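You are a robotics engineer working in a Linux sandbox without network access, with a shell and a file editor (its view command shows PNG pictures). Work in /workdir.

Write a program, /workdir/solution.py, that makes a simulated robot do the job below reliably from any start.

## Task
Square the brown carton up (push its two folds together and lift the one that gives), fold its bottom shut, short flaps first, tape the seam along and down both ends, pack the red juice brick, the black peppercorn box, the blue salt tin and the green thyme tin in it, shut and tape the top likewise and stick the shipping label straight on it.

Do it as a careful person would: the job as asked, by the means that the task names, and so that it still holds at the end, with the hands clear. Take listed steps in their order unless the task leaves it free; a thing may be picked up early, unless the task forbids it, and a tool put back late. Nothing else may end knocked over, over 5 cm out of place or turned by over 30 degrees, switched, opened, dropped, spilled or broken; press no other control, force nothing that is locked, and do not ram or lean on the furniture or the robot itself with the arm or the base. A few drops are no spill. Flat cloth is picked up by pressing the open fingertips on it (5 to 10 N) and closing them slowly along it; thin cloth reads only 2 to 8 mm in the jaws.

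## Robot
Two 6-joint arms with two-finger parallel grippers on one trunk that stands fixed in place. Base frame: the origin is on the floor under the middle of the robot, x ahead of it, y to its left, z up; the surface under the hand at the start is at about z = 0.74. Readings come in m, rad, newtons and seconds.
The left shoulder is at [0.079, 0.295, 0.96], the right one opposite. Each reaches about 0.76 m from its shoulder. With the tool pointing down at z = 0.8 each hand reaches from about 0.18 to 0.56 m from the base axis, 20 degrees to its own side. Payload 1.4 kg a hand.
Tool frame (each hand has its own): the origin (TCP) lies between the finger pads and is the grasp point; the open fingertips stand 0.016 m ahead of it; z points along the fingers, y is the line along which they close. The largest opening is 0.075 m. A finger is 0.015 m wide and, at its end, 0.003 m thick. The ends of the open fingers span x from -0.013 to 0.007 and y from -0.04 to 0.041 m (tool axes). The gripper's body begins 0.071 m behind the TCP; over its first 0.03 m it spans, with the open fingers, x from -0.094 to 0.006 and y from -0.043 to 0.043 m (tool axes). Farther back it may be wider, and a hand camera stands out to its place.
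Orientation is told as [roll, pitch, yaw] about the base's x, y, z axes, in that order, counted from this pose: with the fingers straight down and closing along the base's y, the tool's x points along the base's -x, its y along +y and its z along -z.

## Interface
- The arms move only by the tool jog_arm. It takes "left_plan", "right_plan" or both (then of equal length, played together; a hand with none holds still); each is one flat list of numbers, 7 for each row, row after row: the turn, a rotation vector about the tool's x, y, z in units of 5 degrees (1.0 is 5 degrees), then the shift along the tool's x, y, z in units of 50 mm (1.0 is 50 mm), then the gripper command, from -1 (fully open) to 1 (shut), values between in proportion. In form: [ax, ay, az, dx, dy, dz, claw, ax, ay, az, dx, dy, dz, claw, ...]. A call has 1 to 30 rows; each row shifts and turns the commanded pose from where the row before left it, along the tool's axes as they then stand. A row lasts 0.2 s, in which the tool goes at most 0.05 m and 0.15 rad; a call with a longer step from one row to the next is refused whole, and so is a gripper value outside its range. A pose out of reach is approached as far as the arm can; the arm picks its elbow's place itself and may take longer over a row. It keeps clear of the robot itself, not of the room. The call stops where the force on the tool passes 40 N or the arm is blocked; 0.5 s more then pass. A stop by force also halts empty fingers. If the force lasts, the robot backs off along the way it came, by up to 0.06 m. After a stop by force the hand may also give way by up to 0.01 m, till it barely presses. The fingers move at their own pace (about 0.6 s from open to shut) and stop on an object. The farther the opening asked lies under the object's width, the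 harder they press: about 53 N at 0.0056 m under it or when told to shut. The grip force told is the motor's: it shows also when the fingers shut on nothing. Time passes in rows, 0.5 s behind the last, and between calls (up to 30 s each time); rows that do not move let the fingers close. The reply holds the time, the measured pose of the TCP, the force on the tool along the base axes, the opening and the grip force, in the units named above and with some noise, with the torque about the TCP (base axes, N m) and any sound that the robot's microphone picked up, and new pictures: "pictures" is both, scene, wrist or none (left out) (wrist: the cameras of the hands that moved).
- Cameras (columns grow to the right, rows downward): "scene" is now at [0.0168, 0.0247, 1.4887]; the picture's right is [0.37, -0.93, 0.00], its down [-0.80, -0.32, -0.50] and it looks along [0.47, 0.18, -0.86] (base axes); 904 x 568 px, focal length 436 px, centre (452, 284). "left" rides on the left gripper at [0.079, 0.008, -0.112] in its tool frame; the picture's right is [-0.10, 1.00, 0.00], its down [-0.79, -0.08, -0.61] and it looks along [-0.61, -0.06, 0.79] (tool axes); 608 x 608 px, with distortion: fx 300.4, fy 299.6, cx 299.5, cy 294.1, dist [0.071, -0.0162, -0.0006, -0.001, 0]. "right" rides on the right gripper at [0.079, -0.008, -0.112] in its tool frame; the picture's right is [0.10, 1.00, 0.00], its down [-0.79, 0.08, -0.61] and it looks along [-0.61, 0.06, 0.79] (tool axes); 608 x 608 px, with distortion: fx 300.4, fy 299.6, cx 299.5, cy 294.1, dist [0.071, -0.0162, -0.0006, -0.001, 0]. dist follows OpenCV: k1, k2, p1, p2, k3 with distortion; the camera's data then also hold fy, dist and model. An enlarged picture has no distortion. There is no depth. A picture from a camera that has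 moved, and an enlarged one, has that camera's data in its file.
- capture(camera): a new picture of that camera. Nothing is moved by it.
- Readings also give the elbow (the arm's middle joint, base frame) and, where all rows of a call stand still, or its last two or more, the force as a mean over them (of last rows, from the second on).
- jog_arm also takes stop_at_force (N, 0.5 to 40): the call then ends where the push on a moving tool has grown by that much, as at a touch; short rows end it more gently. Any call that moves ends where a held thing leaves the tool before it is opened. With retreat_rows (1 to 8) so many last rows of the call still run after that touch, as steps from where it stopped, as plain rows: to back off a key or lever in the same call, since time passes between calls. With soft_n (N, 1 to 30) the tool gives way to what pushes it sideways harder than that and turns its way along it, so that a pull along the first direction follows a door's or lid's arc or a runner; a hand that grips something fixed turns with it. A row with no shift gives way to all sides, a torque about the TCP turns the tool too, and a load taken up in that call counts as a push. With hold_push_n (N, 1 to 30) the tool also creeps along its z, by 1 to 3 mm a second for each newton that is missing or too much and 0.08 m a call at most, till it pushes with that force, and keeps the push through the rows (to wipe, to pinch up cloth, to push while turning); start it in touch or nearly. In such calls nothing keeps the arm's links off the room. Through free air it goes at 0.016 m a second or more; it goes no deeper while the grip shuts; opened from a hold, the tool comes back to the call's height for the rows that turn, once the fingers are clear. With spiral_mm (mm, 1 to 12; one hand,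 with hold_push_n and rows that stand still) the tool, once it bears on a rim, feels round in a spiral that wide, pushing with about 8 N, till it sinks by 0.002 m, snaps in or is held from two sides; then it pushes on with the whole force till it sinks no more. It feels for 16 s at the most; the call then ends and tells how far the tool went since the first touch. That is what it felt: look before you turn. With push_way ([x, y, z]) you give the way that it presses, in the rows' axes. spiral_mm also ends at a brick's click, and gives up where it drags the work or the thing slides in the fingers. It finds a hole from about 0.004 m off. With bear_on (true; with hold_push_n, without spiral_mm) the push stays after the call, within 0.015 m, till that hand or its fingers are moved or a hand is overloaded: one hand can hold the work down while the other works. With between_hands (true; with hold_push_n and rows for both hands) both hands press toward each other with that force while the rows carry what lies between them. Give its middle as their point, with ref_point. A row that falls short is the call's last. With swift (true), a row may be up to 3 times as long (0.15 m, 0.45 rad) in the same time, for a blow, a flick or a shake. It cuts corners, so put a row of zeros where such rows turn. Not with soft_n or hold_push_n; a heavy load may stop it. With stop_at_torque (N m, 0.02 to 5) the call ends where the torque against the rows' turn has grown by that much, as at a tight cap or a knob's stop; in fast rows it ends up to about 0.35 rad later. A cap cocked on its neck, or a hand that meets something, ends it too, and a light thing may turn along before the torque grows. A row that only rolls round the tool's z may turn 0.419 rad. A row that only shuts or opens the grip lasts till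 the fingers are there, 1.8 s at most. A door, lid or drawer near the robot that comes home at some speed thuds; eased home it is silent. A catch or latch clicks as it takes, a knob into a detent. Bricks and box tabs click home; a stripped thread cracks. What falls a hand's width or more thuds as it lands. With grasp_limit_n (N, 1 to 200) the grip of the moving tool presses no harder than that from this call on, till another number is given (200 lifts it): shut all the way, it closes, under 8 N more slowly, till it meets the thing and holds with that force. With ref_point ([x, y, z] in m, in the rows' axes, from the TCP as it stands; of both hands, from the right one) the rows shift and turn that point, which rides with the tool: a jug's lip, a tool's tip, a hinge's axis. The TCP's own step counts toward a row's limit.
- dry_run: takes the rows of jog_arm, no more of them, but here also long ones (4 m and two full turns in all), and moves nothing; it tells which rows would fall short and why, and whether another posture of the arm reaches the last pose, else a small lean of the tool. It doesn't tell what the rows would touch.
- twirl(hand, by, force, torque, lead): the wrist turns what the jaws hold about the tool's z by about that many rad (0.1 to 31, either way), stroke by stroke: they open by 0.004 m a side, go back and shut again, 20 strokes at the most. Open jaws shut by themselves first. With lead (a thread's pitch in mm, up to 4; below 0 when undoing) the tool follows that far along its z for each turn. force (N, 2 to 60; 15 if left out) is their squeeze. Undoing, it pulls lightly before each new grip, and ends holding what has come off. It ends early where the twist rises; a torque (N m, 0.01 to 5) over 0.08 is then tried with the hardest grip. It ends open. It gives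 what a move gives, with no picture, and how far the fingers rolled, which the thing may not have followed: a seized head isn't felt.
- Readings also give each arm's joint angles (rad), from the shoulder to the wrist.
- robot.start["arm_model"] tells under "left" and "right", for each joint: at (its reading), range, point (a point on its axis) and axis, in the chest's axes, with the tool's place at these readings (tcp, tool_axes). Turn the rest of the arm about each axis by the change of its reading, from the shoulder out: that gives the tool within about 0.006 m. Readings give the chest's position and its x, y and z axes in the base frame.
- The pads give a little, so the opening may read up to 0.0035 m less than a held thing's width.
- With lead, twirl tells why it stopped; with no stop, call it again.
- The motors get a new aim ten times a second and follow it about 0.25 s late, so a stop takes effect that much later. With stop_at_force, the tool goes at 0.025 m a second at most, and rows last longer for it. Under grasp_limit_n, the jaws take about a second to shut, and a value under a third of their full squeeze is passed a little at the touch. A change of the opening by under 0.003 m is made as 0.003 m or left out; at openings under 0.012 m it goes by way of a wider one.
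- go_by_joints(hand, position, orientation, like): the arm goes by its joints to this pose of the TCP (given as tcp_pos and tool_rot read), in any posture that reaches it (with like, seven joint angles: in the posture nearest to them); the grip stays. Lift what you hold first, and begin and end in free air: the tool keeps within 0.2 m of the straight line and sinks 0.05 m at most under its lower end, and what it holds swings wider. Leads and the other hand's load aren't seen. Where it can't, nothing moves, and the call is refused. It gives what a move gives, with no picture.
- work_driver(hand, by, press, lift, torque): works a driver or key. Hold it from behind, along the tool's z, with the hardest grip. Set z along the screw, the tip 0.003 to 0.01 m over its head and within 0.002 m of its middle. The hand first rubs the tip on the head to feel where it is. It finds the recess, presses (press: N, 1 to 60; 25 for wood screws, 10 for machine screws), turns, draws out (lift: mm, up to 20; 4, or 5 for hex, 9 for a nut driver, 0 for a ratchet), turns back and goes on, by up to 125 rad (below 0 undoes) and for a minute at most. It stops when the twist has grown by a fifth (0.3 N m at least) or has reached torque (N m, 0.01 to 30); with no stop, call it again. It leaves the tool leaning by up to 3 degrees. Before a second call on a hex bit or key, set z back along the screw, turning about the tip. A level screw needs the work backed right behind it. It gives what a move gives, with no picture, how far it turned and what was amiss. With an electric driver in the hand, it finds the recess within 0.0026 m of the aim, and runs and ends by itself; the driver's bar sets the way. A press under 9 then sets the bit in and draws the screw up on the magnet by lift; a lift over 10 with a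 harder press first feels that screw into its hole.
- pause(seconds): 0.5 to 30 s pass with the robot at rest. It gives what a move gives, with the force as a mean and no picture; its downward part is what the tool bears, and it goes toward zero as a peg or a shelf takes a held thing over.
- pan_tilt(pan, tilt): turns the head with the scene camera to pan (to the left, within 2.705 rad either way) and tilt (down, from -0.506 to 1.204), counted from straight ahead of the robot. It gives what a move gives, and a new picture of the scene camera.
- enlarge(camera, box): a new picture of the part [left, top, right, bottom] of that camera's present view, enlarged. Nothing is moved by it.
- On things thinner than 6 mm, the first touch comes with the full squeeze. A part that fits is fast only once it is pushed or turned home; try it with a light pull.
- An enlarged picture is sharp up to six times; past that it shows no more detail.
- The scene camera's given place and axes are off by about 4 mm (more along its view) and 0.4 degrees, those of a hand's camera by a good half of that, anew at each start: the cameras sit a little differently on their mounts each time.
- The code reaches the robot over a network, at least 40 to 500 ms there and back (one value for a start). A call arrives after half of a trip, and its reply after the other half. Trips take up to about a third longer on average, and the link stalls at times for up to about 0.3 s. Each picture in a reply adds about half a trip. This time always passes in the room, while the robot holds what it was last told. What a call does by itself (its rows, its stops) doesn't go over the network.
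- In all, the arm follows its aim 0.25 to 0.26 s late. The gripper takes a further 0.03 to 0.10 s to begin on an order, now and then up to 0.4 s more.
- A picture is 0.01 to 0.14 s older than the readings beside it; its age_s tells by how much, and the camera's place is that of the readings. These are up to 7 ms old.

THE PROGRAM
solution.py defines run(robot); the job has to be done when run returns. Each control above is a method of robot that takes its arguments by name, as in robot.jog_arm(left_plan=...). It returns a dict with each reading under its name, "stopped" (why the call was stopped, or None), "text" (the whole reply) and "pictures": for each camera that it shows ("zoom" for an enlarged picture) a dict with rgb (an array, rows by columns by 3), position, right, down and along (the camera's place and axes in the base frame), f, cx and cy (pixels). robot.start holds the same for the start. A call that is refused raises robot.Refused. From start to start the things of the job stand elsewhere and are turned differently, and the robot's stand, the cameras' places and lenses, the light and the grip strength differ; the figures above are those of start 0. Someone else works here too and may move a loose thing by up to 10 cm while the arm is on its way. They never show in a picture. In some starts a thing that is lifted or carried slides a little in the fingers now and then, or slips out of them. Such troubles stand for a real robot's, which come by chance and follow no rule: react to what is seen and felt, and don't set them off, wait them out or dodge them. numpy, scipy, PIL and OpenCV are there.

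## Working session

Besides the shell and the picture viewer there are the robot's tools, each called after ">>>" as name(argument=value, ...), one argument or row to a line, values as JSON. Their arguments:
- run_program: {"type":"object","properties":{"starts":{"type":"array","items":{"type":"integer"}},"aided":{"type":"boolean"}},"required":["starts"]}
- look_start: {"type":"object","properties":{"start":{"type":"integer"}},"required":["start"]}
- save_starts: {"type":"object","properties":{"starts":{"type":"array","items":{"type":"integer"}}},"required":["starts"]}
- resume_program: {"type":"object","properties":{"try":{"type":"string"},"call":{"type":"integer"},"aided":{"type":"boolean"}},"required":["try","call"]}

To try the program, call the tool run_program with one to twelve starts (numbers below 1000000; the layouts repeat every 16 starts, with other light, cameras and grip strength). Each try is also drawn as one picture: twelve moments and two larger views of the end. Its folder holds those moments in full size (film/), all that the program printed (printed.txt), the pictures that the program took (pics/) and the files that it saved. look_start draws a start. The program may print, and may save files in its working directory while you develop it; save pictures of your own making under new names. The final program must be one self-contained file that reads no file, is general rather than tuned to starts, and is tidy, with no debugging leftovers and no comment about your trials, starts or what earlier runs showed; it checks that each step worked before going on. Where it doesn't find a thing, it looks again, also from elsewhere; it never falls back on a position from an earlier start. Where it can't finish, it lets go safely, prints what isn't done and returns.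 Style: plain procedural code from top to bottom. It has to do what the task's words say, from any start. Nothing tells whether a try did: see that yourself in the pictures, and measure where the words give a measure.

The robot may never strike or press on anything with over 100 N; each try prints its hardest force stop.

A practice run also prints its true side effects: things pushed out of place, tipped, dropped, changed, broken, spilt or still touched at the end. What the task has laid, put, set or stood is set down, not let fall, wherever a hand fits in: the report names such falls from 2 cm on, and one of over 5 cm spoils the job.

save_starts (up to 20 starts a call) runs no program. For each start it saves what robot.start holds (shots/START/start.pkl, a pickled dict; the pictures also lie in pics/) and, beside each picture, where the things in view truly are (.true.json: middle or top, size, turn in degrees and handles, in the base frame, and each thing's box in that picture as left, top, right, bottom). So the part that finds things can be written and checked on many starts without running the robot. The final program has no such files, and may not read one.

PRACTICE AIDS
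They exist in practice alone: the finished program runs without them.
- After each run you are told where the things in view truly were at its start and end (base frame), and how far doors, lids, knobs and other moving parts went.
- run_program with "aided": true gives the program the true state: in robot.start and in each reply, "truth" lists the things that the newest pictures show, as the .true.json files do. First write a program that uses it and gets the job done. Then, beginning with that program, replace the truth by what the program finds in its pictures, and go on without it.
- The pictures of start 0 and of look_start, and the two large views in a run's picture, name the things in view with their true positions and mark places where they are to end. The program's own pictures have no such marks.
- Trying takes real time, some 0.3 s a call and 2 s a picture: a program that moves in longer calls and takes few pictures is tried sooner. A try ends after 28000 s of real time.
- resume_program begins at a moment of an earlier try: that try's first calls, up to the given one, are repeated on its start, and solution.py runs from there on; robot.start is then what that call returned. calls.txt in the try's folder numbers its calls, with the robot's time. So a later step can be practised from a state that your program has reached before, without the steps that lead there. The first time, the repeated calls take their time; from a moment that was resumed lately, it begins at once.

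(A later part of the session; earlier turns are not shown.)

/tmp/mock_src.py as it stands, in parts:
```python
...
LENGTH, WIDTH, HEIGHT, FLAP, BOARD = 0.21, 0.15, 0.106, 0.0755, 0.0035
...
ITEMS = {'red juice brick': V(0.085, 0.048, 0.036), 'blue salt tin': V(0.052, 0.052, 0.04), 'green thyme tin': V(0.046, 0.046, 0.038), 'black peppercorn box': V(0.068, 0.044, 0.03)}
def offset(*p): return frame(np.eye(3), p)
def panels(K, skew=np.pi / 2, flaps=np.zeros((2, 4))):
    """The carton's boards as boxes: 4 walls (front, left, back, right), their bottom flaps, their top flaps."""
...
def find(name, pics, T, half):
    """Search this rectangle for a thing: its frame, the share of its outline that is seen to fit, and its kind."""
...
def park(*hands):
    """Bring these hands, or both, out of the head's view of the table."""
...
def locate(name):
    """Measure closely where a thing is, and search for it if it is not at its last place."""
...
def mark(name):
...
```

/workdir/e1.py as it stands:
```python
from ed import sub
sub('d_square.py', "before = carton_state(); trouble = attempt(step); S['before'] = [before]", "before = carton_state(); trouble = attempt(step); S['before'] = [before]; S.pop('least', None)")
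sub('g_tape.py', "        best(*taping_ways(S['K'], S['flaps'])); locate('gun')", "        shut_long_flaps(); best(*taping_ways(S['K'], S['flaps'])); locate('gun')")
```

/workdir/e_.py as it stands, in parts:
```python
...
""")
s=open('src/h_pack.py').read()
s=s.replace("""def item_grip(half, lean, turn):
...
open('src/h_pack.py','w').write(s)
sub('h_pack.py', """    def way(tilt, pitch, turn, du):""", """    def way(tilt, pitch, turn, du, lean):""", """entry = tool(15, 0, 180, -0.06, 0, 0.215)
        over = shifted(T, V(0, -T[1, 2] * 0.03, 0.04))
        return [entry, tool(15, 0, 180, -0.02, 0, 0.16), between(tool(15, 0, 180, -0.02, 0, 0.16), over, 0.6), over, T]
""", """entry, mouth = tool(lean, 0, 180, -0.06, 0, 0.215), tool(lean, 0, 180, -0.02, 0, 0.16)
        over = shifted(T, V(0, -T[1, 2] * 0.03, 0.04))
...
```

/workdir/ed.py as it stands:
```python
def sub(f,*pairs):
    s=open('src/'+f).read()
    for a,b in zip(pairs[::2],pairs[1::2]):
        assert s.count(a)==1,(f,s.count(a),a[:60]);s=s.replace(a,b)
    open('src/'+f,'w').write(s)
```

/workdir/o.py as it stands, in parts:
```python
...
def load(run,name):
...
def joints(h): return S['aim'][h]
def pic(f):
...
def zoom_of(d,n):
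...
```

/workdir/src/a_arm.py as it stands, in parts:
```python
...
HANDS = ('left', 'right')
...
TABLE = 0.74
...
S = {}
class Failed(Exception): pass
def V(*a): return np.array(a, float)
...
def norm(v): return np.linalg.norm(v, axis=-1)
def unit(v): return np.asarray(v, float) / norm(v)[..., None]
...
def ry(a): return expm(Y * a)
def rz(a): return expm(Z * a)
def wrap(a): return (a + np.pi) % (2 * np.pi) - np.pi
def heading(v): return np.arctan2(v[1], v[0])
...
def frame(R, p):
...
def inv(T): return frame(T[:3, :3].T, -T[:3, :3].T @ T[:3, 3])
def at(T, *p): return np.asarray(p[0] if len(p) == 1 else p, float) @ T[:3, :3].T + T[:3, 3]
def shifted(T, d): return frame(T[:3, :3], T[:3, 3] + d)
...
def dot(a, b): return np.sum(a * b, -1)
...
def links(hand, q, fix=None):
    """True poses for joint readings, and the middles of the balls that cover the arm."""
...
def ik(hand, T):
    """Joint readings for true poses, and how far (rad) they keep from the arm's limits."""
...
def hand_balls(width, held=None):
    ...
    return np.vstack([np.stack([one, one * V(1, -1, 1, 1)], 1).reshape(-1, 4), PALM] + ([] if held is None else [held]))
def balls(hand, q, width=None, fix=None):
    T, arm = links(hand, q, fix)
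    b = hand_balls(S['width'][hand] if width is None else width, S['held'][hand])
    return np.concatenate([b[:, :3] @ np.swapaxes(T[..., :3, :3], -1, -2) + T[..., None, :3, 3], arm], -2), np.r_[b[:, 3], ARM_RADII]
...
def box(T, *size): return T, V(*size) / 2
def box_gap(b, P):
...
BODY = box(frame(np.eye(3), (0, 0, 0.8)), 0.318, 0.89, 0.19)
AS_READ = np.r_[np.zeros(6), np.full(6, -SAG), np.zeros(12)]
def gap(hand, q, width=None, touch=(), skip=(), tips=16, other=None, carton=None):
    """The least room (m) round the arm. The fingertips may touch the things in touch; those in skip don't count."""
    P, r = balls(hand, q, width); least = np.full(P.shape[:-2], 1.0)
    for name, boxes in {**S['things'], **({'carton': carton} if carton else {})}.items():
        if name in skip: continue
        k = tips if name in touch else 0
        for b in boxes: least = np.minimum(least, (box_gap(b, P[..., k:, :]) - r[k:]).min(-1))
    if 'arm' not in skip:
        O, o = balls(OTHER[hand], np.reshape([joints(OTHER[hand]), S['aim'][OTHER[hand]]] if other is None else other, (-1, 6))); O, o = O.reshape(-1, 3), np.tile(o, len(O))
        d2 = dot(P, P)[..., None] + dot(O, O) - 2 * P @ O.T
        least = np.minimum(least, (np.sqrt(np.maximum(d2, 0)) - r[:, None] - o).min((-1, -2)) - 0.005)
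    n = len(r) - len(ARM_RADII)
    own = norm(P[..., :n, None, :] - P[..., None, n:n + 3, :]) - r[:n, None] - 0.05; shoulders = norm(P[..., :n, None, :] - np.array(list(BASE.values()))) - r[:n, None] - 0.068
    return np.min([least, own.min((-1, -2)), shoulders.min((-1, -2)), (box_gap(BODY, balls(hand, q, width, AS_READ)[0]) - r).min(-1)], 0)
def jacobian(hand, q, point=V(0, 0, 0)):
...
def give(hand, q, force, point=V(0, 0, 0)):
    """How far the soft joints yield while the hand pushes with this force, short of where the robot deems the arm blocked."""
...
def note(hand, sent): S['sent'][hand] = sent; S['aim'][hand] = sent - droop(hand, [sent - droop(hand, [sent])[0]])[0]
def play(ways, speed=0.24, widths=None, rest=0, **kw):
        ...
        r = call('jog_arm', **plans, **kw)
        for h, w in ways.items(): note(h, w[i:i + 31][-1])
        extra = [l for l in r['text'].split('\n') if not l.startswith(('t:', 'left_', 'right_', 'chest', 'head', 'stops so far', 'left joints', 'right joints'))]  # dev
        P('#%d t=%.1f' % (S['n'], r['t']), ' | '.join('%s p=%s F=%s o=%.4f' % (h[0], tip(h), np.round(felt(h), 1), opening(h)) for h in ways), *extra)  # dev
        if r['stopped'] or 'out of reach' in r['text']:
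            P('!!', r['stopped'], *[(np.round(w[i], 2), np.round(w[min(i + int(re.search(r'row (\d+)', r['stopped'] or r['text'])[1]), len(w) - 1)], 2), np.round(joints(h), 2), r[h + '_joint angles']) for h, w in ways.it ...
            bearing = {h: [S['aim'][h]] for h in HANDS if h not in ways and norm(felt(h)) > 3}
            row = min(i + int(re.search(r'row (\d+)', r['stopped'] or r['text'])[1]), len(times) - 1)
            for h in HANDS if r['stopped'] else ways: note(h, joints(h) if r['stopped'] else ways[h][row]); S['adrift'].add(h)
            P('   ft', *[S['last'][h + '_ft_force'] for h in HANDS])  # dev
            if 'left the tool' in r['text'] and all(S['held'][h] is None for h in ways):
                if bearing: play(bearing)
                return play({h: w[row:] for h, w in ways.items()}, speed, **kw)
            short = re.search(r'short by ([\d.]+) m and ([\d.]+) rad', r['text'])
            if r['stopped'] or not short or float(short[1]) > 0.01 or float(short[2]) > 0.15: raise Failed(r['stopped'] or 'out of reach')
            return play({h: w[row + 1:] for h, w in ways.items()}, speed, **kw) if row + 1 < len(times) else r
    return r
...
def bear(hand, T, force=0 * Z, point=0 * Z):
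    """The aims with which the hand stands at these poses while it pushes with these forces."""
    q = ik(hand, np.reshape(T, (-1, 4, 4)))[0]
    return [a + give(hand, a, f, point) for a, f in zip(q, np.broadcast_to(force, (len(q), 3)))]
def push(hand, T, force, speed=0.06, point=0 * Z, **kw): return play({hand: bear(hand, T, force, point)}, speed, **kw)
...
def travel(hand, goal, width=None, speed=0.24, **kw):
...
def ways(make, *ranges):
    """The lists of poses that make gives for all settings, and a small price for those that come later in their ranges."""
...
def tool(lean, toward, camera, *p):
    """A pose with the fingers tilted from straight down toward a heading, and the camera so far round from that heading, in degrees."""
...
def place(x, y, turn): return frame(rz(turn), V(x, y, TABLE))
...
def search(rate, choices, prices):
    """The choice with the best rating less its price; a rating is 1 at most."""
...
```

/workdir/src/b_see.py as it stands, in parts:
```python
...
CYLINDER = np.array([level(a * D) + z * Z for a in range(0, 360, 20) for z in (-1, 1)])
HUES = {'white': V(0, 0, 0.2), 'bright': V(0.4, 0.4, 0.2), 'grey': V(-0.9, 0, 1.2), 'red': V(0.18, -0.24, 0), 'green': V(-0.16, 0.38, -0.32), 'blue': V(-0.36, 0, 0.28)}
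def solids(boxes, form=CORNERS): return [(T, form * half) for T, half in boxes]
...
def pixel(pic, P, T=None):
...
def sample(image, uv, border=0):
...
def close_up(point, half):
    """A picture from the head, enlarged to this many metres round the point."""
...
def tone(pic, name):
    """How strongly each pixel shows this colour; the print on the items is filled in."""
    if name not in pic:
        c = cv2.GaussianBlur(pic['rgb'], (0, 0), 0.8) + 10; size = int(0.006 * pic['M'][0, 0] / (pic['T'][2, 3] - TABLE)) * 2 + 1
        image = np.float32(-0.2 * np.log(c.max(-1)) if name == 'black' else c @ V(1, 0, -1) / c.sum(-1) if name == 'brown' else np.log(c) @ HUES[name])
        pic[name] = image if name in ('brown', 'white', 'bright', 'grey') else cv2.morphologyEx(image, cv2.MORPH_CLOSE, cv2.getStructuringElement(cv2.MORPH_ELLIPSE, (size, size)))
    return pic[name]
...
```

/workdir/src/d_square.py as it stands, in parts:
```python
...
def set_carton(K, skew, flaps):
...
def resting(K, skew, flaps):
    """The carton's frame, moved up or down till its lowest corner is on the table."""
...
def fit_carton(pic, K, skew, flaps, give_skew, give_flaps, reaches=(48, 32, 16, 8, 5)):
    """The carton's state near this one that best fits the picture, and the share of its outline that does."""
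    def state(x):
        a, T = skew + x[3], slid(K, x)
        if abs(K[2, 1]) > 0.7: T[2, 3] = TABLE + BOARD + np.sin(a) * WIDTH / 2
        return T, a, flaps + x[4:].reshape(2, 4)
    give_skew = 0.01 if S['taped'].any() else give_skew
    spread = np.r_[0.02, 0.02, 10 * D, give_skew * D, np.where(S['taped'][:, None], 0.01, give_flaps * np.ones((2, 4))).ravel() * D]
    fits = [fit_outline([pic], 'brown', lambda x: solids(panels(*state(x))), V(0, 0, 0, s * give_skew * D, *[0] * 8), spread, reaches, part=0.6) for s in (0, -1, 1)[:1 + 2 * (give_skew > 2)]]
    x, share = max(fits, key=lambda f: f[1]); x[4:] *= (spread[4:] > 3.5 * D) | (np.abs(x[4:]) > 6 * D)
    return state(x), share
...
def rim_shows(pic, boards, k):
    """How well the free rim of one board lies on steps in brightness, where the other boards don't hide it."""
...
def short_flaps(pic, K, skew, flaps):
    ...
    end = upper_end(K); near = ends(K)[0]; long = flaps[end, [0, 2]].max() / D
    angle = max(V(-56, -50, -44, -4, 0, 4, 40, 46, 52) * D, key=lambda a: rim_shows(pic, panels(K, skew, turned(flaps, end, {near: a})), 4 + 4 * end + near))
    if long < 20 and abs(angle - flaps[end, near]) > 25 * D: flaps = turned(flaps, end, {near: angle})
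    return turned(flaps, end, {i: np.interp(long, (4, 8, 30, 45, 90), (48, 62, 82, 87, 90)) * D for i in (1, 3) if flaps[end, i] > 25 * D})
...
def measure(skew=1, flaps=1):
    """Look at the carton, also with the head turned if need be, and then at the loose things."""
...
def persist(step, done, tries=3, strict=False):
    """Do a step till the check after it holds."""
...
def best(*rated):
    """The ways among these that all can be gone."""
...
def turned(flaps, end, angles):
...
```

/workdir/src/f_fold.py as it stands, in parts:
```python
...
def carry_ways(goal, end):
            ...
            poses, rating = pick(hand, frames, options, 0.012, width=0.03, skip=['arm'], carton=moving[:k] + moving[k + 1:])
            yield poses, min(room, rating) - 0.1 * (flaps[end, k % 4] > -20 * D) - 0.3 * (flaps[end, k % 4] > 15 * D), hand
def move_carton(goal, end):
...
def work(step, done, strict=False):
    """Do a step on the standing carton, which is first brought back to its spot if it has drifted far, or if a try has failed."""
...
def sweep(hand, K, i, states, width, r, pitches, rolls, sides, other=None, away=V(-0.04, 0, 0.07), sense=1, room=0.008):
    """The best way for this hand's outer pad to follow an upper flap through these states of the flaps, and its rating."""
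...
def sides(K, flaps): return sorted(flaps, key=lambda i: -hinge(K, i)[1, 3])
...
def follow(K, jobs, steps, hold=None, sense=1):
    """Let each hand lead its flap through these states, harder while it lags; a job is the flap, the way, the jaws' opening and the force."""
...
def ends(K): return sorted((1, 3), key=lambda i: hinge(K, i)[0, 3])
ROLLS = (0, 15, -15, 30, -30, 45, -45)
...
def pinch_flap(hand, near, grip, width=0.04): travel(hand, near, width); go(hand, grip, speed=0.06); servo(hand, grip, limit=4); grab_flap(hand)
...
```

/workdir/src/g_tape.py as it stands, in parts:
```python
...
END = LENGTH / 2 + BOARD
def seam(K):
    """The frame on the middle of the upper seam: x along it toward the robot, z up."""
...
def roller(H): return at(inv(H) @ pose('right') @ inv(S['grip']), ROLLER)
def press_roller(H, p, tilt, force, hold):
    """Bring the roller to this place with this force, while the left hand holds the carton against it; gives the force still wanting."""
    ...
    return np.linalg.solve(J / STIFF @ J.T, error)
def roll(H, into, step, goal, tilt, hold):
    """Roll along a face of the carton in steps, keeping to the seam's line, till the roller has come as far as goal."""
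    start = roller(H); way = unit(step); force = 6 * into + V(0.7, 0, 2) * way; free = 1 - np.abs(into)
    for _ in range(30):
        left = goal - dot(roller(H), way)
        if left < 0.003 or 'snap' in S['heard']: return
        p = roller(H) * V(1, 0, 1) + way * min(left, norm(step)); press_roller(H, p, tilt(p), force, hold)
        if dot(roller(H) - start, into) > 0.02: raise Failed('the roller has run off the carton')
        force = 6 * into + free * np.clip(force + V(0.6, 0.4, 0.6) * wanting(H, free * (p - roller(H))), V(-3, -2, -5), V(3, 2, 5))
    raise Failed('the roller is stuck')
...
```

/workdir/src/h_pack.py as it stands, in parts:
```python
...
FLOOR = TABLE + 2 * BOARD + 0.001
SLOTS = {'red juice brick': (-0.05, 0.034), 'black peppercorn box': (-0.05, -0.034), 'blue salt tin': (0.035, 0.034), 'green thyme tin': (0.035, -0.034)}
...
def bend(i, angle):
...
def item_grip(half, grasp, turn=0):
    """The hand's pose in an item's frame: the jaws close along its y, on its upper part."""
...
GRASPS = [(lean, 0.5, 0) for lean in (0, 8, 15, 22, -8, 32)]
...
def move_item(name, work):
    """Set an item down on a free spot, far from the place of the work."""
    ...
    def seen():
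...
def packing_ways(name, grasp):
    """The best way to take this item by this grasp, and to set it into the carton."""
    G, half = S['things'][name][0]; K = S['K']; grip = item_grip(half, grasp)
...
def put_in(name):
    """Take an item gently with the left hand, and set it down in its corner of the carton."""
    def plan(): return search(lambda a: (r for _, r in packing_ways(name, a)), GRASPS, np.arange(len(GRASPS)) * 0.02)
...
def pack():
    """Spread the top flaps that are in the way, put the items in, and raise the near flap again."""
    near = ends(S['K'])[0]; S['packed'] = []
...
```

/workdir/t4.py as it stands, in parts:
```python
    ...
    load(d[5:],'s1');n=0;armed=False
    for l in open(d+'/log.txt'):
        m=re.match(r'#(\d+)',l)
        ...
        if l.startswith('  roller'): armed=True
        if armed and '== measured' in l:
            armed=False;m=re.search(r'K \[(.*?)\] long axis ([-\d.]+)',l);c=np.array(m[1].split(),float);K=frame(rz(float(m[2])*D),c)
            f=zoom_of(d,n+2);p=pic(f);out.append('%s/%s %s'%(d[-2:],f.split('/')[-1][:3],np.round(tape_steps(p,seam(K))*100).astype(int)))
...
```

```bash
cd /workdir; cp -r src old/src_102b 2>/dev/null; python - <<'E'
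from ed import sub
sub('a_arm.py',
'''def balls(hand, q, width=None, fix=None):
    T, arm = links(hand, q, fix)
    b = hand_balls(S['width'][hand] if width is None else width, S['held'][hand])''',
'''def balls(hand, q, width=None, fix=None):
    T, arm = links(hand, q, fix)
    b = hand_balls(S['width'][hand] if width is None else width, S['held'][hand] if fix is None else None)''',
'''def gap(hand, q, width=None,''',
'''def off_body(hand, q, width=None):
    P, r = balls(hand, q, width, AS_READ)
    return (box_gap(BODY, P) - r).min(-1)
def gap(hand, q, width=None,''',
'''(box_gap(BODY, balls(hand, q, width, AS_READ)[0]) - r).min(-1)], 0)''','''off_body(hand, q, width)], 0)''',
'''    """The aims with which the hand stands at these poses while it pushes with these forces."""
    q = ik(hand, np.reshape(T, (-1, 4, 4)))[0]
    return [a + give(hand, a, f, point) for a, f in zip(q, np.broadcast_to(force, (len(q), 3)))]''',
'''    """The aims with which the hand stands at these poses while it pushes with these forces, or with less where the aims would lie in the robot's body."""
    q = ik(hand, np.reshape(T, (-1, 4, 4)))[0]; aims = [a + np.outer(np.linspace(1, 0.4, 7), give(hand, a, f, point)) for a, f in zip(q, np.broadcast_to(force, (len(q), 3)))]
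    return [Q[np.minimum(off_body(hand, Q), 0.004).argmax()] for Q in aims]''',
'''            for h in HANDS if r['stopped'] else ways: note(h, joints(h) if r['stopped'] else ways[h][row]); S['adrift'].add(h)
''','''            for h in HANDS if r['stopped'] else ways: note(h, joints(h) if r['stopped'] else ways[h][row - ("robot's body" in r['text'])]); S['adrift'].add(h)
''')
sub('b_see.py',"'blue': V(-0.36, 0, 0.28)}","'blue': V(-0.36, 0, 0.28), 'tape': V(1.05, -0.95, 0)}",
"image if name in ('brown', 'white', 'bright', 'grey')","image if name in ('brown', 'white', 'bright', 'grey', 'tape')")
sub('d_square.py',"give_skew = 0.01 if S['taped'].any() else give_skew","give_skew = 0.5 if S['taped'].any() else give_skew",
'''    angle = max(V(-56, -50, -44, -4, 0, 4, 40, 46, 52) * D, key=lambda a: rim_shows(pic, panels(K, skew, turned(flaps, end, {near: a})), 4 + 4 * end + near))
    if long < 20 and abs(angle - flaps[end, near]) > 25 * D:''',
'''    usual = V(-56, -50, -44, -4, 0, 4, 40, 46, 52) * D
    angle = max([*usual, *V(-34, -28, -20, 14, 22, 30) * D], key=lambda a: rim_shows(pic, panels(K, skew, turned(flaps, end, {near: a})), 4 + 4 * end + near) + 0.1 * (a in usual))
    if long < 20 and abs(angle - flaps[end, near]) > 16 * D:''')
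sub('f_fold.py',"- 0.3 * (flaps[end, k % 4] > 15 * D), hand","- 0.3 * (flaps[end, k % 4] > 15 * D) - 5 * (flaps[end, k % 4] > 56 * D), hand")
sub('g_tape.py',
'''def roll(H, into, step, goal, tilt, hold):
    """Roll along a face of the carton in steps, keeping to the seam's line, till the roller has come as far as goal."""
    start = roller(H); way = unit(step); force = 6 * into + V(0.7, 0, 2) * way; free = 1 - np.abs(into)
    for _ in range(30):
        left = goal - dot(roller(H), way)
        if left < 0.003 or 'snap' in S['heard']: return''',
'''def roll(H, press, step, goal, tilt, hold):
    """Roll along a face of the carton in steps with this force on it, keeping to the seam's line, till the roller has come as far as goal."""
    start = roller(H); way, into = unit(step), unit(press); force = press + V(0.7, 0, 2) * way; free = 1 - np.abs(into); lefts = [1, 1, 1]
    for _ in range(30):
        left = goal - dot(roller(H), way); lefts.append(left)
        if left < (0.003 if left < lefts[-4] - 0.002 else 0.015) or 'snap' in S['heard']: return''',
"force = 6 * into + free *","force = press + free *",
'''upright = lambda p: 3; S['heard'] = \'\'''','''upright = lambda p: 3''',
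'''    press_roller(H, p, 3, 6 * X, hold); roll(H, X, 0.008 * Z, -0.014, upright, hold); far = roller(H)[0]; near = far + 2 * END + 0.022
''','''    press_roller(H, p, 3, 6 * X, hold); S['heard'] = ''; roll(H, 6 * X, 0.008 * Z, -0.014, upright, hold); far = roller(H)[0]; near = far + 2 * END + 0.022; started = 'rip' in S['heard']
''',
'''    if roller(H)[2] < -0.003: raise''','''    if not started: raise Failed('the tape does not take')
    if roller(H)[2] < -0.003: raise''',
"roll(H, -Z, 0.014 * X, far + 0.06","roll(H, -6 * Z, 0.014 * X, far + 0.06",
"roll(H, -Z, 0.014 * X, near - 0.028","roll(H, -6 * Z, 0.014 * X, near - 0.028",
'''    press_roller(H, V(near - 0.004, 0, top - 0.026), 52, -6 * X, hold); roll(H, -X, -0.009 * Z, 0.063 - top, lambda p: 52, hold); p = roller(H)
    P(S['heard'])  # dev
    whole = p[2] < top - 0.045 and S['heard'].count('rip') >= 8
''','''    rips = S['heard'].count('rip')
    for force in (6, 7.5, 9):
        press_roller(H, V(near - 0.004, 0, top - 0.026), 52, -force * X, hold)
        if S['heard'].count('rip') > rips: break
    roll(H, -force * X, -0.009 * Z, 0.063 - top, lambda p: 52, hold); p = roller(H)
    P(S['heard'])  # dev
    whole = p[2] < top - 0.045 and S['heard'].count('rip') > rips
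''',
'''def tape_seam():''',
'''def tape_shows(depths=(0.022, 0.032)):
    """Whether tape shows all along the upper seam, and so far down the near wall."""
    H = seam(S['K']); pic = close_up(H[:3, 3], 0.16); line = [(x, 0) for x in np.linspace(-0.09, 0.09, 7)] + [(END, -z) for z in depths]
    across = sample(cv2.GaussianBlur(tone(pic, 'tape'), (0, 0), 2), pixel(pic, at(H, np.array([[(x, y, z) for y in (-0.008, 0.008, -0.042, 0.042)] for x, z in line]))))
    P('  tape shows', np.round((across[:, :2].mean(1) - across[:, 2:].mean(1)) * 100).astype(int))  # dev
    return (across[:, :2].mean(1) - across[:, 2:].mean(1)).min() > 0.02
def tape_seam():''',
'''S['whole'] and S['flaps'][end, [0, 2]].min() > 78 * D)
    S['taped'][end] = True; set_carton(S['K'], 90 * D, turned(S['flaps'], end, dict.fromkeys(range(4), 90 * D)))''',
'''S['whole'] and tape_shows())
    S['taped'][end] = True; set_carton(S['K'], S['skew'], turned(S['flaps'], end, dict.fromkeys(range(4), 90 * D)))''')
sub('j_run.py','''    persist(tip_over, lambda: measure(1, 6) and abs(S['K'][2, 2]) < 0.7)
''','''    def tipped():
        measure(1, 6); K = S['K']
        if K[2, 2] < -0.7 and not tape_shows(()): set_carton(resting(K @ frame(ry(np.pi), 0 * Z), S['skew'], S['flaps']), S['skew'], S['flaps']); measure(1, 6)
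        return S['K'][2, 2] > -0.7
    persist(tip_over, tipped)
''')
sub('h_pack.py',
"F, half = boards.pop(8 + (i + 2) % 4); sense = np.sign(angle)","F, half = boards.pop(8 + (i + 2) % 4)",
'''    pitches = [(p, q) for p in (55, 45) for q in (40, 50)] if sense > 0 else [(p, q) for p in (0, -10, -20, -30) for q in (-20, -30)]
    L, rating = sweep('left', K, i, steps, 0.02 + 0.015 * (sense > 0), 0.058, pitches, ROLLS, (0, -0.02, 0.02), R, V(-0.04, 0, 0.13) if i % 2 else V(0, 0, 0.09), sense); yield L, rating, steps''',
'''    pitches = [(p, q) for p in (0, -10, -20, -30) for q in (-20, -30)]
    L, rating = sweep('left', K, i, steps, 0.02, 0.058, pitches, ROLLS, (0, -0.02, 0.02), R, V(-0.04, 0, 0.13) if i % 2 else V(0, 0, 0.09), -1); yield L, rating, steps''',
"bend this one to this angle","bend this one outward to this angle",
'''    pinch_flap('right', above, hold)
    width, force = (0.035, 3) if angle > 0 else (0.02, 5 if i % 2 else 7)
    travel('left', L[0], width); follow(K, {'left': (i, L, width, force)}, steps, hold, np.sign(angle))''',
'''    pinch_flap('right', above, hold); travel('left', L[0], 0.02); follow(K, {'left': (i, L, 0.02, 5 if i % 2 else 7)}, steps, hold, -1)''',
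"{i: min(angle, 0) / 2 * D}","{i: angle / 2 * D}",
"(S['flaps'][1, i] < -25 * D if angle < 0 else S['flaps'][1, i] > -15 * D))","S['flaps'][1, i] < -25 * D)",
'''def packing_ways(name, grasp):
    """The best way to take this item by this grasp, and to set it into the carton."""''',
'''def floor(): return frame(rz(heading(np.sign(S['K'][0, 0]) * S['K'][:3, 0])), V(*S['K'][:2, 3], FLOOR))
def slots(name):
    """The places for an item, on the carton's floor or on what is packed, and their prices; its own corner is cheapest."""
    own = V(*SLOTS[name], 0); free = [V(x, y, 0) for x in (-0.065, -0.05, -0.025, 0, 0.02, 0.035, 0.05, 0.065) for y in (0.034, -0.034)]
    tops = [at(inv(floor()), at(T, 0, 0, half[2])) for T, half in S['packed'].values() if half[2] < 0.021 < half[1] and T[2, 3] < FLOOR + 0.03]
    return free + tops, [(norm(p - own) > 0) * 0.3 + norm(p - own) for p in free] + [0.55] * len(tops)
def packing_ways(name, grasp, slot):
    """The best way to take this item by this grasp, and to set it on this place in the carton."""''',
"G, half = S['things'][name][0]; K = S['K']; grip = item_grip(half, grasp)","G, half = S['things'][name][0]; grip = item_grip(half, grasp)",
"V(*SLOTS[name], FLOOR - TABLE + half[2] + 0.015) + du * X) @ grip; entry, mouth = tool(lean, 0, 180, -0.06, 0, 0.215), tool(lean, 0, 180, -0.02, 0, 0.16)",
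"slot + V(du, 0, half[2] + 0.015)) @ grip; entry, mouth = tool(lean, 0, 180, -0.06, 0, 0.207), tool(lean, 0, 180, -0.02, 0, 0.152)",
"np.sign(SLOTS[name][1]) * V(12, 17, 22)","np.copysign(V(12, 17, 22), slot[1])",
"place(*K[:2, 3], heading(np.sign(K[0, 0]) * K[:3, 0])), options","floor(), options",
'''    def plan(): return search(lambda a: (r for _, r in packing_ways(name, a)), GRASPS, np.arange(len(GRASPS)) * 0.02)
''','''    def plan(): return search(lambda a: (r for _, r in packing_ways(name, a, slot)), GRASPS, np.arange(len(GRASPS)) * 0.02)
    def fit(slot): return search(lambda a: [list(packing_ways(name, a, slot))[1][1]], GRASPS[:3], np.arange(3) * 0.1)[1]
''',
"if T[2, 3] > FLOOR + half[2] + 0.022 or","if T[2, 3] > FLOOR + slot[2] + half[2] + 0.022 or",
'''; S['packed'].append(name)
        S['things'].setdefault('packed', []).append(box(frame(rz(heading(T[:3, 0])), V(*T[:2, 3], FLOOR + half[2])), *2 * half))
''','''; S['packed'][name] = frame(rz(heading(T[:3, 0])), V(*T[:2, 3], FLOOR + slot[2] + half[2])), half
''',
'''    locate(name); grasp, rating = plan()
    if rating < 0.5 and rating < max(list(packing_ways(name, a))[1][1] for a in GRASPS) - 0.25: move_item(name, S['K']); grasp, rating = plan()
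    _, (way, _) = best(*packing_ways(name, grasp));''',
'''    locate(name); slot, room = search(lambda slot: [fit(slot)], *slots(name)); grasp, rating = plan()
    P('  slot', name, slot, round(room, 2))  # dev
    if rating < min(0.5, room - 0.25): move_item(name, S['K']); grasp, rating = plan()
    _, (way, _) = best(*packing_ways(name, grasp, slot));''',
'''def pack():
    """Spread the top flaps that are in the way, put the items in, and raise the near flap again."""
    near = ends(S['K'])[0]; S['packed'] = []
    bend(sides(S['K'], (0, 2))[0], -85); bend(near, -110)
    mark('spread')  # dev
    for name in SLOTS: work(lambda: put_in(name), lambda: measure() and name in S['packed'])
    del S['things']['packed']
    mark('filled')  # dev
    bend(near, 55)''',
'''def see_packed(names, pic):
    """Note where these items are seen to lie on the carton's floor."""
    near = ends(S['K'])[0]; boards = S['things']['carton']; S['things']['carton'] = [boards[near], boards[8 + near]]; pic = dict(pic, T=shifted(pic['T'], (TABLE - FLOOR) * Z))
    for name in names:
        G, share, kind = find(name, [pic], floor(), V(LENGTH, WIDTH) / 2 - 0.015)
        if G is not None: versus(name, shifted(G, (FLOOR - TABLE) * Z), 'packed %.2f' % share)  # dev
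        if share > 0.5: S['packed'][name] = shifted(G, (FLOOR - TABLE) * Z), kind[2][0][1]; S['at'].pop(name, None); S['things'].pop(name, None)
    S['things'].update(carton=boards, packed=list(S['packed'].values()))
def is_packed(name):
    park(); see_packed([n for n in {name, *S['packed']} if n not in S['packed'] or S['packed'][n][0][2, 3] < FLOOR + 0.045], close_up(S['K'][:3, 3], 0.14))
    return measure() and name in S['packed']
def pack():
    """Spread the top flaps that are in the way, and put the items in."""
    S['packed'] = {}; bend(sides(S['K'], (0, 2))[0], -85); bend(ends(S['K'])[0], -110)
    mark('spread')  # dev
    for name in SLOTS: work(lambda: put_in(name), lambda: is_packed(name))
    del S['things']['packed']''')
E
sh b.sh 99; cat > t6.py <<'E'
from o import *
def versus(name,T,tag=''):
    t=true.get(name); print('  ',name[:3],tag[7:],np.round((T[:3,3]-t['centre'])*1e3).astype(int) if t else 'absent', 0 if 'tin' in name or not t else round(wrap(2*(heading(T[:3,0])-t['yaw']*D))/2/D),end=';')
for d in sorted(glob.glob('runs/102_start*'))+sorted(glob.glob('runs/101_start3*')):
    try: load(d[5:],'spread')
    except KeyError: continue
    n=0;armed=0;true={};rows=[]
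    for l in open(d+'/log.txt'):
        m=re.match(r'#(\d+)',l)
        if m:n=int(m[1])
        if l.startswith('   item {'): t=eval(l[8:l.index('}')+1]);true[t['name']]=t;armed=True
        if armed and '== measured' in l: armed=False;rows.append((n,l,dict(true)))
    for n,l,true in rows[:1]+rows[1:][-1:]:
        m=re.search(r'K \[(.*?)\] long axis ([-\d.]+)',l);set_carton(frame(rz(float(m[2])*D),np.array(m[1].split(),float)),S['skew'],S['flaps']);S['packed']={}
        f=zoom_of(d,n+2);print(d[-2:],f.split('/')[-1][:4],end='');t0=time.time();see_packed(list(SLOTS),pic(f));print(' %.1fs'%(time.time()-t0))
E
python t6.py
```

```text
48 619_  at red packed 0.62 [ 0.442 -0.015  0.766] -22 err [  75 -183    8] 75.4
  at black packed 0.45 [ 0.39  -0.088  0.763] -24 err [-142 -441    8] -64.9
  at green packed 0.22 [ 0.342 -0.072  0.767] -39 err [-108 -252    8] 0
 0.9s
48 662_  at red packed 0.64 [ 0.443 -0.013  0.766] -22 err [  76 -181    8] 74.7
  at black packed 0.57 [ 0.382 -0.071  0.763] 66 err [-150 -424    8] 25.0
  at blue packed 0.48 [ 0.382 -0.057  0.774] -23 err [   4 -401   14] 0
  at green packed 0.29 [ 0.375 -0.084  0.767] -9 err [ -75 -264    8] 0
 0.9s
51 612_  at red packed 0.56 [0.417 0.003 0.766] 142 err [  -5 -215    8] -66.8
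  at black packed 0.39 [ 0.451 -0.087  0.763] 80 err [ 139 -316    8] 45.3
  at blue packed 0.27 [ 0.514 -0.088  0.768] -5 err [  23 -418    8] 0
  at green packed 0.25 [ 0.431 -0.094  0.767] -16 err [  94 -413    8] 0
 1.0s
52 548_  at red packed 0.49 [0.397 0.009 0.766] -26 err [  60 -379    8] -1.2
  at black packed 0.39 [ 0.398 -0.07   0.763] -20 err [ -10 -377    8] -19.4
  at blue packed 0.23 [ 0.468 -0.103  0.774] -24 err [ -47 -333   14] 0
  at green packed 0.25 [ 0.416 -0.101  0.771] -29 err [-127 -475   12] 0
 0.9s
52 617_  at red packed 0.43 [0.401 0.013 0.766] -24 err [  64 -375    8] 1.1
  at black packed 0.41 [ 0.39  -0.061  0.763] -16 err [ -18 -368    8] -14.9
  at blue packed 0.53 [ 0.466 -0.014  0.768] -2 err [ -49 -244    8] 0
  at green packed 0.26 [ 0.395 -0.083  0.767] -34 err [-148 -457    8] 0
 0.9s
53 591_  at red packed 0.48 [0.406 0.017 0.766] -39 err [ -70 -334    8] -11.6
  at black packed 0.32 [ 0.394 -0.077  0.763] -29 err [ -17 -355    8] 48.0
  at green packed 0.25 [ 0.385 -0.076  0.771] -32 err [ 127 -442   12] 0
 0.9s
53 660_  at red packed 0.39 [0.412 0.014 0.766] -38 err [ -64 -337    8] -10.7
  at black packed 0.41 [ 0.389 -0.05   0.763] -16 err [ -22 -328    8] 60.7
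  at blue packed 0.53 [ 0.473 -0.017  0.768] -27 err [ 172 -297    8] 0
  at green packed 0.47 [ 0.437 -0.076  0.767] -48 err [ 179 -442    8] 0
 0.8s
54 557_  at red packed 0.64 [0.42  0.024 0.766] 146 err [  22 -245    8] -35.9
  at black packed 0.37 [ 0.384 -0.056  0.763] -25 err [ -26 -426    8] -25.4
  at green packed 0.33 [ 0.419 -0.076  0.771] -26 err [ -69 -466   12] 0
 0.7s
54 626_  at red packed 0.33 [0.424 0.027 0.766] 150 err [  26 -242    8] -32.4
  at black packed 0.41 [ 0.409 -0.044  0.763] -13 err [  -1 -414    8] -12.8
  at blue packed 0.61 [ 0.497 -0.002  0.768] 1 err [ -97 -445    8] 0
  at green packed 0.28 [ 0.414 -0.068  0.767] -30 err [ -74 -458    8] 0
 0.8s
58 660_  at red packed 0.37 [0.398 0.018 0.766] -22 err [  87 -153    8] 61.5
  at black packed 0.40 [ 0.481 -0.095  0.763] -24 err [  11 -417    8] -37.3
  at green packed 0.32 [ 0.364 -0.067  0.771] 154 err [   7 -379   12] 0
 0.8s
58 729_  at red packed 0.40 [0.403 0.016 0.766] -18 err [  92 -155    8] 64.6
  at black packed 0.44 [ 0.393 -0.061  0.763] -14 err [ -77 -383    8] -27.2
  at blue packed 0.49 [ 0.491 -0.012  0.768] -29 err [ 232 -280    8] 0
  at green packed 0.41 [ 0.445 -0.077  0.767] -27 err [  88 -389    8] 0
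 0.8s
59 600_  at red packed 0.44 [0.394 0.006 0.766] -21 err [-103 -356    8] -10.4
  at black packed 0.24 [ 0.408 -0.093  0.763] -26 err [ 138 -476    8] 51.2
  at green packed 0.28 [ 0.4   -0.093  0.771] 152 err [  66 -330   12] 0
 0.8s
59 669_  at red packed 0.45 [0.397 0.01  0.766] -22 err [-100 -352    8] -10.6
  at black packed 0.34 [ 0.388 -0.055  0.763] -16 err [ 118 -438    8] 61.2
  at blue packed 0.48 [ 0.483 -0.017  0.768] -13 err [  68 -230    8] 0
  at green packed 0.50 [ 0.437 -0.076  0.767] -26 err [ 103 -313    8] 0
 0.9s
60 694_  at red packed 0.56 [0.413 0.014 0.766] -28 err [ 117 -210    8] 28.0
  at black packed 0.32 [ 0.353 -0.052  0.763] -30 err [  49 -404    8] 56.3
  at green packed 0.28 [ 0.406 -0.086  0.771] -33 err [   2 -470   12] 0
 0.9s
60 797_  at red packed 0.48 [0.408 0.004 0.766] -23 err [ 112 -220    8] 32.8
  at black packed 0.32 [ 0.39  -0.056  0.763] 74 err [  86 -408    8] -19.9
  at blue packed 0.53 [ 0.47  -0.021  0.768] -6 err [  13 -312    8] 0
  at green packed 0.53 [ 0.442 -0.081  0.767] -26 err [  38 -465    8] 0
 0.9s
61 571_  at red packed 0.64 [0.403 0.018 0.766] 147 err [  66 -245    8] 61.6
  at black packed 0.37 [ 0.375 -0.065  0.763] 155 err [ -72 -311    8] -30.1
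  at green packed 0.21 [ 0.428 -0.091  0.767] -17 err [ -11 -418    8] 0
 0.8s
61 696_  at red packed 0.50 [ 0.412 -0.012  0.766] -25 err [  75 -275    8] 69.7
  at black packed 0.46 [ 0.416 -0.102  0.763] -14 err [ -31 -348    8] -19.3
  at blue packed 0.50 [ 0.499 -0.03   0.768] -52 err [ 122 -196    8] 0
  at green packed 0.54 [ 0.459 -0.09   0.771] 76 err [  20 -417   12] 0
 0.8s
62 583_  at red packed 0.51 [0.399 0.017 0.766] -23 err [  21 -299    8] -22.6
  at black packed 0.51 [ 0.404 -0.065  0.763] -16 err [-166 -381    8] -13.6
  at green packed 0.28 [ 0.362 -0.065  0.771] -21 err [-201 -285   12] 0
 0.8s
62 749_  at red packed 0.48 [0.399 0.004 0.766] 161 err [  21 -312    8] -18.6
  at black packed 0.40 [ 0.388 -0.08   0.763] -15 err [-182 -396    8] -13.4
  at blue packed 0.54 [ 0.467 -0.015  0.768] -6 err [  63 -221    8] 0
  at green packed 0.32 [ 0.397 -0.087  0.767] -11 err [-166 -307    8] 0
 0.9s
32 616_  at red packed 0.66 [0.403 0.002 0.766] 144 err [  91 -254    8] -26.0
  at black packed 0.27 [ 0.372 -0.065  0.763] -14 err [-191 -420    8] -21.2
  at green packed 0.34 [ 0.369 -0.082  0.771] 153 err [ -93 -385   12] 0
 0.8s
32 685_  at red packed 0.56 [0.406 0.008 0.766] 144 err [  94 -248    8] -25.5
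  at black packed 0.45 [ 0.384 -0.061  0.763] -15 err [-179 -416    8] -22.3
  at blue packed 0.47 [ 0.489 -0.021  0.768] -24 err [ 111 -365    8] 0
  at green packed 0.24 [ 0.395 -0.087  0.767] -14 err [ -67 -390    8] 0
 0.8s
33 569_  at red packed 0.45 [0.422 0.003 0.766] 151 err [  74 -384    8] -84.9
  at black packed 0.54 [ 0.423 -0.081  0.763] -16 err [ -30 -310    8] 2.4
  at green packed 0.28 [ 0.426 -0.093  0.767] -15 err [  83 -354    8] 0
 0.8s
33 708_  at red packed 0.38 [ 0.431 -0.015  0.766] 152 err [  83 -402    8] -84.5
  at black packed 0.48 [ 0.416 -0.086  0.763] -30 err [ -37 -315    8] -11.7
  at blue packed 0.52 [ 0.493 -0.041  0.768] 10 err [ -43 -440    8] 0
  at green packed 0.39 [ 0.468 -0.104  0.767] -24 err [ 125 -365    8] 0
 0.9s
37 600_  at red packed 0.43 [0.403 0.005 0.766] -17 err [ -72 -349    8] 9.9
  at black packed 0.57 [ 0.411 -0.086  0.763] -16 err [   0 -364    8] 60.8
  at green packed 0.24 [ 0.389 -0.08   0.767] -13 err [ 131 -446    8] 0
 0.8s
37 669_  at red packed 0.43 [0.404 0.005 0.766] -16 err [ -71 -349    8] 10.8
  at black packed 0.30 [ 0.426 -0.078  0.763] 73 err [  15 -356    8] -30.3
  at blue packed 0.45 [ 0.491 -0.018  0.768] -13 err [ 212 -274    8] 0
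  at green packed 0.30 [ 0.454 -0.099  0.767] -19 err [ 196 -465    8] 0
 0.8s
38 565_  at red packed 0.68 [ 0.418 -0.002  0.766] -8 err [  20 -271    8] -9.9
  at black packed 0.53 [ 0.416 -0.088  0.763] -16 err [   6 -458    8] -15.8
  at blue packed 0.26 [ 0.437 -0.046  0.774] -18 err [-157 -489   14] 0
  at green packed 0.26 [ 0.402 -0.086  0.767] -29 err [ -86 -476    8] 0
 0.8s
38 634_  at red packed 0.68 [0.419 0.003 0.766] -8 err [  21 -266    8] -9.6
  at black packed 0.29 [ 0.439 -0.079  0.763] 81 err [  29 -449    8] 81.0
  at blue packed 0.59 [ 0.5   -0.017  0.768] -9 err [ -94 -460    8] 0
  at green packed 0.59 [ 0.478 -0.08   0.767] 8 err [ -10 -470    8] 0
 0.9s
```

```bash
cd /workdir; cat > t6.py <<'E'
from o import *
import o
rows=[]
for d in sorted(glob.glob('runs/102_start*'))+sorted(glob.glob('runs/101_start*')):
    try: load(d[5:],'spread')
    except KeyError: continue
    n=0;armed=0;true={};R=[]
    for l in open(d+'/log.txt'):
        m=re.match(r'#(\d+)',l)
        if m:n=int(m[1])
        if l.startswith('   item {'): t=eval(l[8:l.index('}')+1]);true[t['name']]=t;armed=True
        if armed and '== measured' in l: armed=False;R.append((n,l,dict(true)))
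    for n,l,true in R:
        m=re.search(r'K \[(.*?)\] long axis ([-\d.]+)',l);rows.append((d,zoom_of(d,n+2),frame(rz(float(m[2])*D),np.array(m[1].split(),float)),true))
pickle.dump(rows,open('/tmp/rows.pkl','wb'));print(len(rows))
E
python t6.py; cat > t7.py <<'E'
from o import *
rows=pickle.load(open('/tmp/rows.pkl','rb'));tiles=[];last={}
for d,f,K,true in rows: last[d]=(d,f,K,true)
for d,f,K,true in list(last.values())[:16]:
    load(d[5:],'spread');set_carton(K,S['skew'],S['flaps']);p=pic(f);F=floor()
    g=np.stack(np.meshgrid(np.arange(0.1,-0.1,-0.001),np.arange(0.07,-0.07,-0.001),[0.034],indexing='ij'),-1)[:,:,0]
    rgb=sample(cv2.GaussianBlur(p['rgb'],(0,0),1),pixel(p,at(F,g)));c=np.log(rgb+4);c=c-c[...,1:2];c=c-np.median(c,(0,1))
    tiles.append(np.vstack([np.clip(rgb*1.6,0,255),np.clip(128+c*200,0,255)]).astype(np.uint8)[:,:,::-1])
cv2.imwrite('/tmp/m.png',np.vstack([np.hstack(tiles[:8]),np.hstack(tiles[8:16])]))
E
python t7.py
```

```text
74
```

View /tmp/m.png

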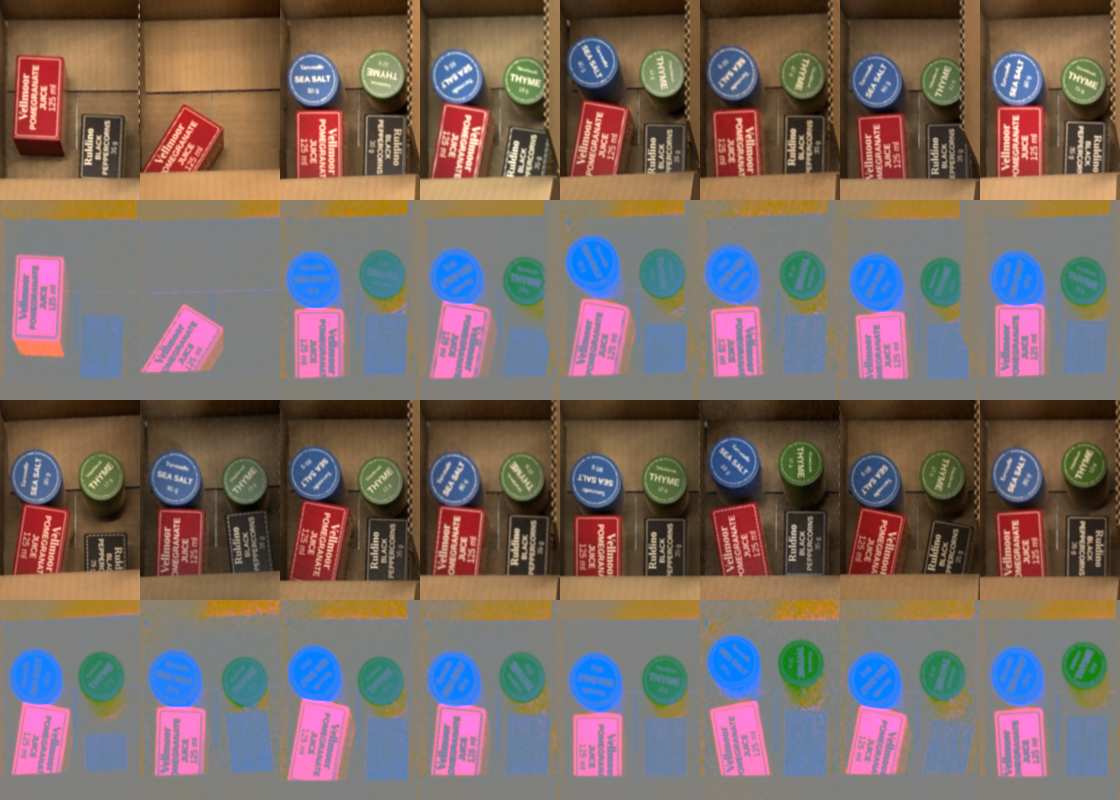

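```bash
cd /workdir; python - <<'E'
from ed import sub
import re
s=open('src/h_pack.py').read();a=s.index('def see_packed');b=s.index('def pack():')
s=s[:a]+'''# The items' red and blue against their green, as logarithms, beyond those of the card.
TINTS = {None: (0, 0), 'red juice brick': (1, 0.5), 'black peppercorn box': (-0.2, 0.28), 'blue salt tin': (-0.7, 0.7), 'green thyme tin': (-0.5, 0)}
def seen_inside(pic):
    """The boxes round the items that show on the carton's floor."""
    F = floor() @ offset(-0.09, -0.07, 0); grid = np.stack(np.meshgrid(np.arange(180), np.arange(140), [34]), -1)[:, :, 0] / 1000; found = {}
    tint = np.log(sample(cv2.GaussianBlur(pic['rgb'], (0, 0), 1.5), pixel(pic, at(F, grid))) + 4); tint = tint[..., ::2] - tint[..., 1:2]; tint -= np.median(tint, (0, 1))
    nearest = norm(tint[:, :, None] - np.array(list(TINTS.values()))).argmin(-1); taken = np.zeros(nearest.shape, np.uint8)
    for name in ITEMS:
        mask = cv2.morphologyEx(np.uint8(nearest == list(TINTS).index(name)) & ~taken, cv2.MORPH_CLOSE, np.ones((7, 7))); mask = cv2.morphologyEx(mask, cv2.MORPH_OPEN, np.ones((11, 11)))
        for rim in cv2.findContours(mask, cv2.RETR_EXTERNAL, cv2.CHAIN_APPROX_SIMPLE)[0]:
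            if cv2.contourArea(rim) < 650: continue
            middle, size, turn = cv2.minAreaRect(rim); height = ITEMS[name][2]; cv2.drawContours(taken, [rim], -1, 1, cv2.FILLED); cv2.drawContours(taken, [rim], -1, 1, 7)
            found[name] = box(F @ frame(rz(turn * D), V(*middle, height * 500) / 1000), *V(*size) / 1000, height)
    return found
def is_packed(name):
    """Look into the carton, and note where the items have come to lie."""
    park(); seen = seen_inside(close_up(S['K'][:3, 3], 0.14))
    P('  inside', *[(n[:3], np.round(at(inv(floor()), T[:3, 3])[:2], 3), np.round(half[:2] * 2, 3)) for n, (T, half) in seen.items()])  # dev
    for n in seen.keys() & {name, *S['packed']}:
        if n not in S['packed'] or S['packed'][n][0][2, 3] < FLOOR + 0.045: S['packed'][n] = seen[n]; S['at'].pop(n, None); S['things'].pop(n, None)
    S['things']['packed'] = list(S['packed'].values())
    return measure() and name in S['packed']
'''+s[b:]
open('src/h_pack.py','w').write(s)
sub('h_pack.py',"if half[2] < 0.021 < half[1] and T[2, 3] < FLOOR + 0.03]","if T[2, 3] < FLOOR + 0.03]")
E
cat > t7.py <<'E'
from o import *
rows=pickle.load(open('/tmp/rows.pkl','rb'));res={n:[] for n in ITEMS}
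for d,f,K,true in rows:
    load(d[5:],'spread');set_carton(K,S['skew'],S['flaps']);s=seen_inside(pic(f))
    if s.keys()!=true.keys(): print(f,'extra',s.keys()-true.keys(),'missing',true.keys()-s.keys())
    for n in s.keys()&true.keys(): res[n].append(np.r_[(floor()[:3,:3].T@(s[n][0][:3,3]-true[n]['centre']))[:2],np.sort(s[n][1][:2])*2]*1e3)
for n,r in res.items(): print(n,len(r),*[np.round(np.percentile(r,p,0)) for p in (0,50,100)])
E
python t7.py
```

```text
runs/102_start52/pics/594_zoom.png extra set() missing {'blue salt tin'}
runs/102_start52/pics/617_zoom.png extra set() missing {'green thyme tin', 'blue salt tin'}
runs/102_start62/pics/583_zoom.png extra set() missing {'red juice brick'}
runs/102_start62/pics/726_zoom.png extra set() missing {'blue salt tin'}
runs/102_start62/pics/749_zoom.png extra set() missing {'blue salt tin'}
runs/101_start33/pics/569_zoom.png extra set() missing {'red juice brick'}
runs/101_start33/pics/662_zoom.png extra set() missing {'red juice brick'}
runs/101_start33/pics/708_zoom.png extra set() missing {'red juice brick'}
runs/101_start43/pics/617_zoom.png extra set() missing {'blue salt tin'}
runs/101_start46/pics/556_zoom.png extra set() missing {'red juice brick'}
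runs/101_start46/pics/579_zoom.png extra set() missing {'red juice brick'}
runs/101_start46/pics/602_zoom.png extra set() missing {'blue salt tin', 'red juice brick'}
runs/101_start46/pics/625_zoom.png extra set() missing {'blue salt tin', 'red juice brick'}
runs/101_start47/pics/604_zoom.png extra set() missing {'blue salt tin'}
runs/101_start47/pics/627_zoom.png extra set() missing {'blue salt tin'}
red juice brick 66 [ -0. -28.  23.  37.] [21. -1. 38. 46.] [32.  7. 48. 81.]
blue salt tin 26 [-6. -1. 37. 41.] [-2.  1. 43. 48.] [ 1.  7. 49. 53.]
green thyme tin 16 [-4. -2. 33. 43.] [-3.  0. 42. 46.] [ 1.  4. 43. 47.]
black peppercorn box 54 [ -5. -18.  25.  31.] [ 0. -1. 40. 54.] [16.  4. 47. 63.]
```

```bash
cd /workdir; python - <<'E'
from ed import sub
sub('h_pack.py',"mask = cv2.morphologyEx(np.uint8(nearest == list(TINTS).index(name)) & ~taken, cv2.MORPH_CLOSE, np.ones((7, 7))); mask = cv2.morphologyEx(mask, cv2.MORPH_OPEN, np.ones((11, 11)))",
"mask = np.uint8(cv2.blur(np.float32(nearest == list(TINTS).index(name)) * (1 - taken), (15, 15)) > 0.4)",
"'red juice brick': (1, 0.5)","'red juice brick': (0.7, 0.3)","'blue salt tin': (-0.7, 0.7)","'blue salt tin': (-0.55, 0.6)")
E
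python t7.py
```

```text
red juice brick 74 [ -9. -27.  40.  48.] [ 6. -1. 51. 73.] [ 29.   6.  53. 102.]
blue salt tin 35 [-5. -2. 40. 47.] [-0.  0. 50. 52.] [ 1.  6. 52. 59.]
green thyme tin 17 [-4. -2. 33. 45.] [-2.  1. 45. 47.] [ 2.  5. 47. 48.]
black peppercorn box 54 [ -5. -17.  31.  32.] [ 0. -1. 43. 57.] [16.  4. 45. 66.]
```

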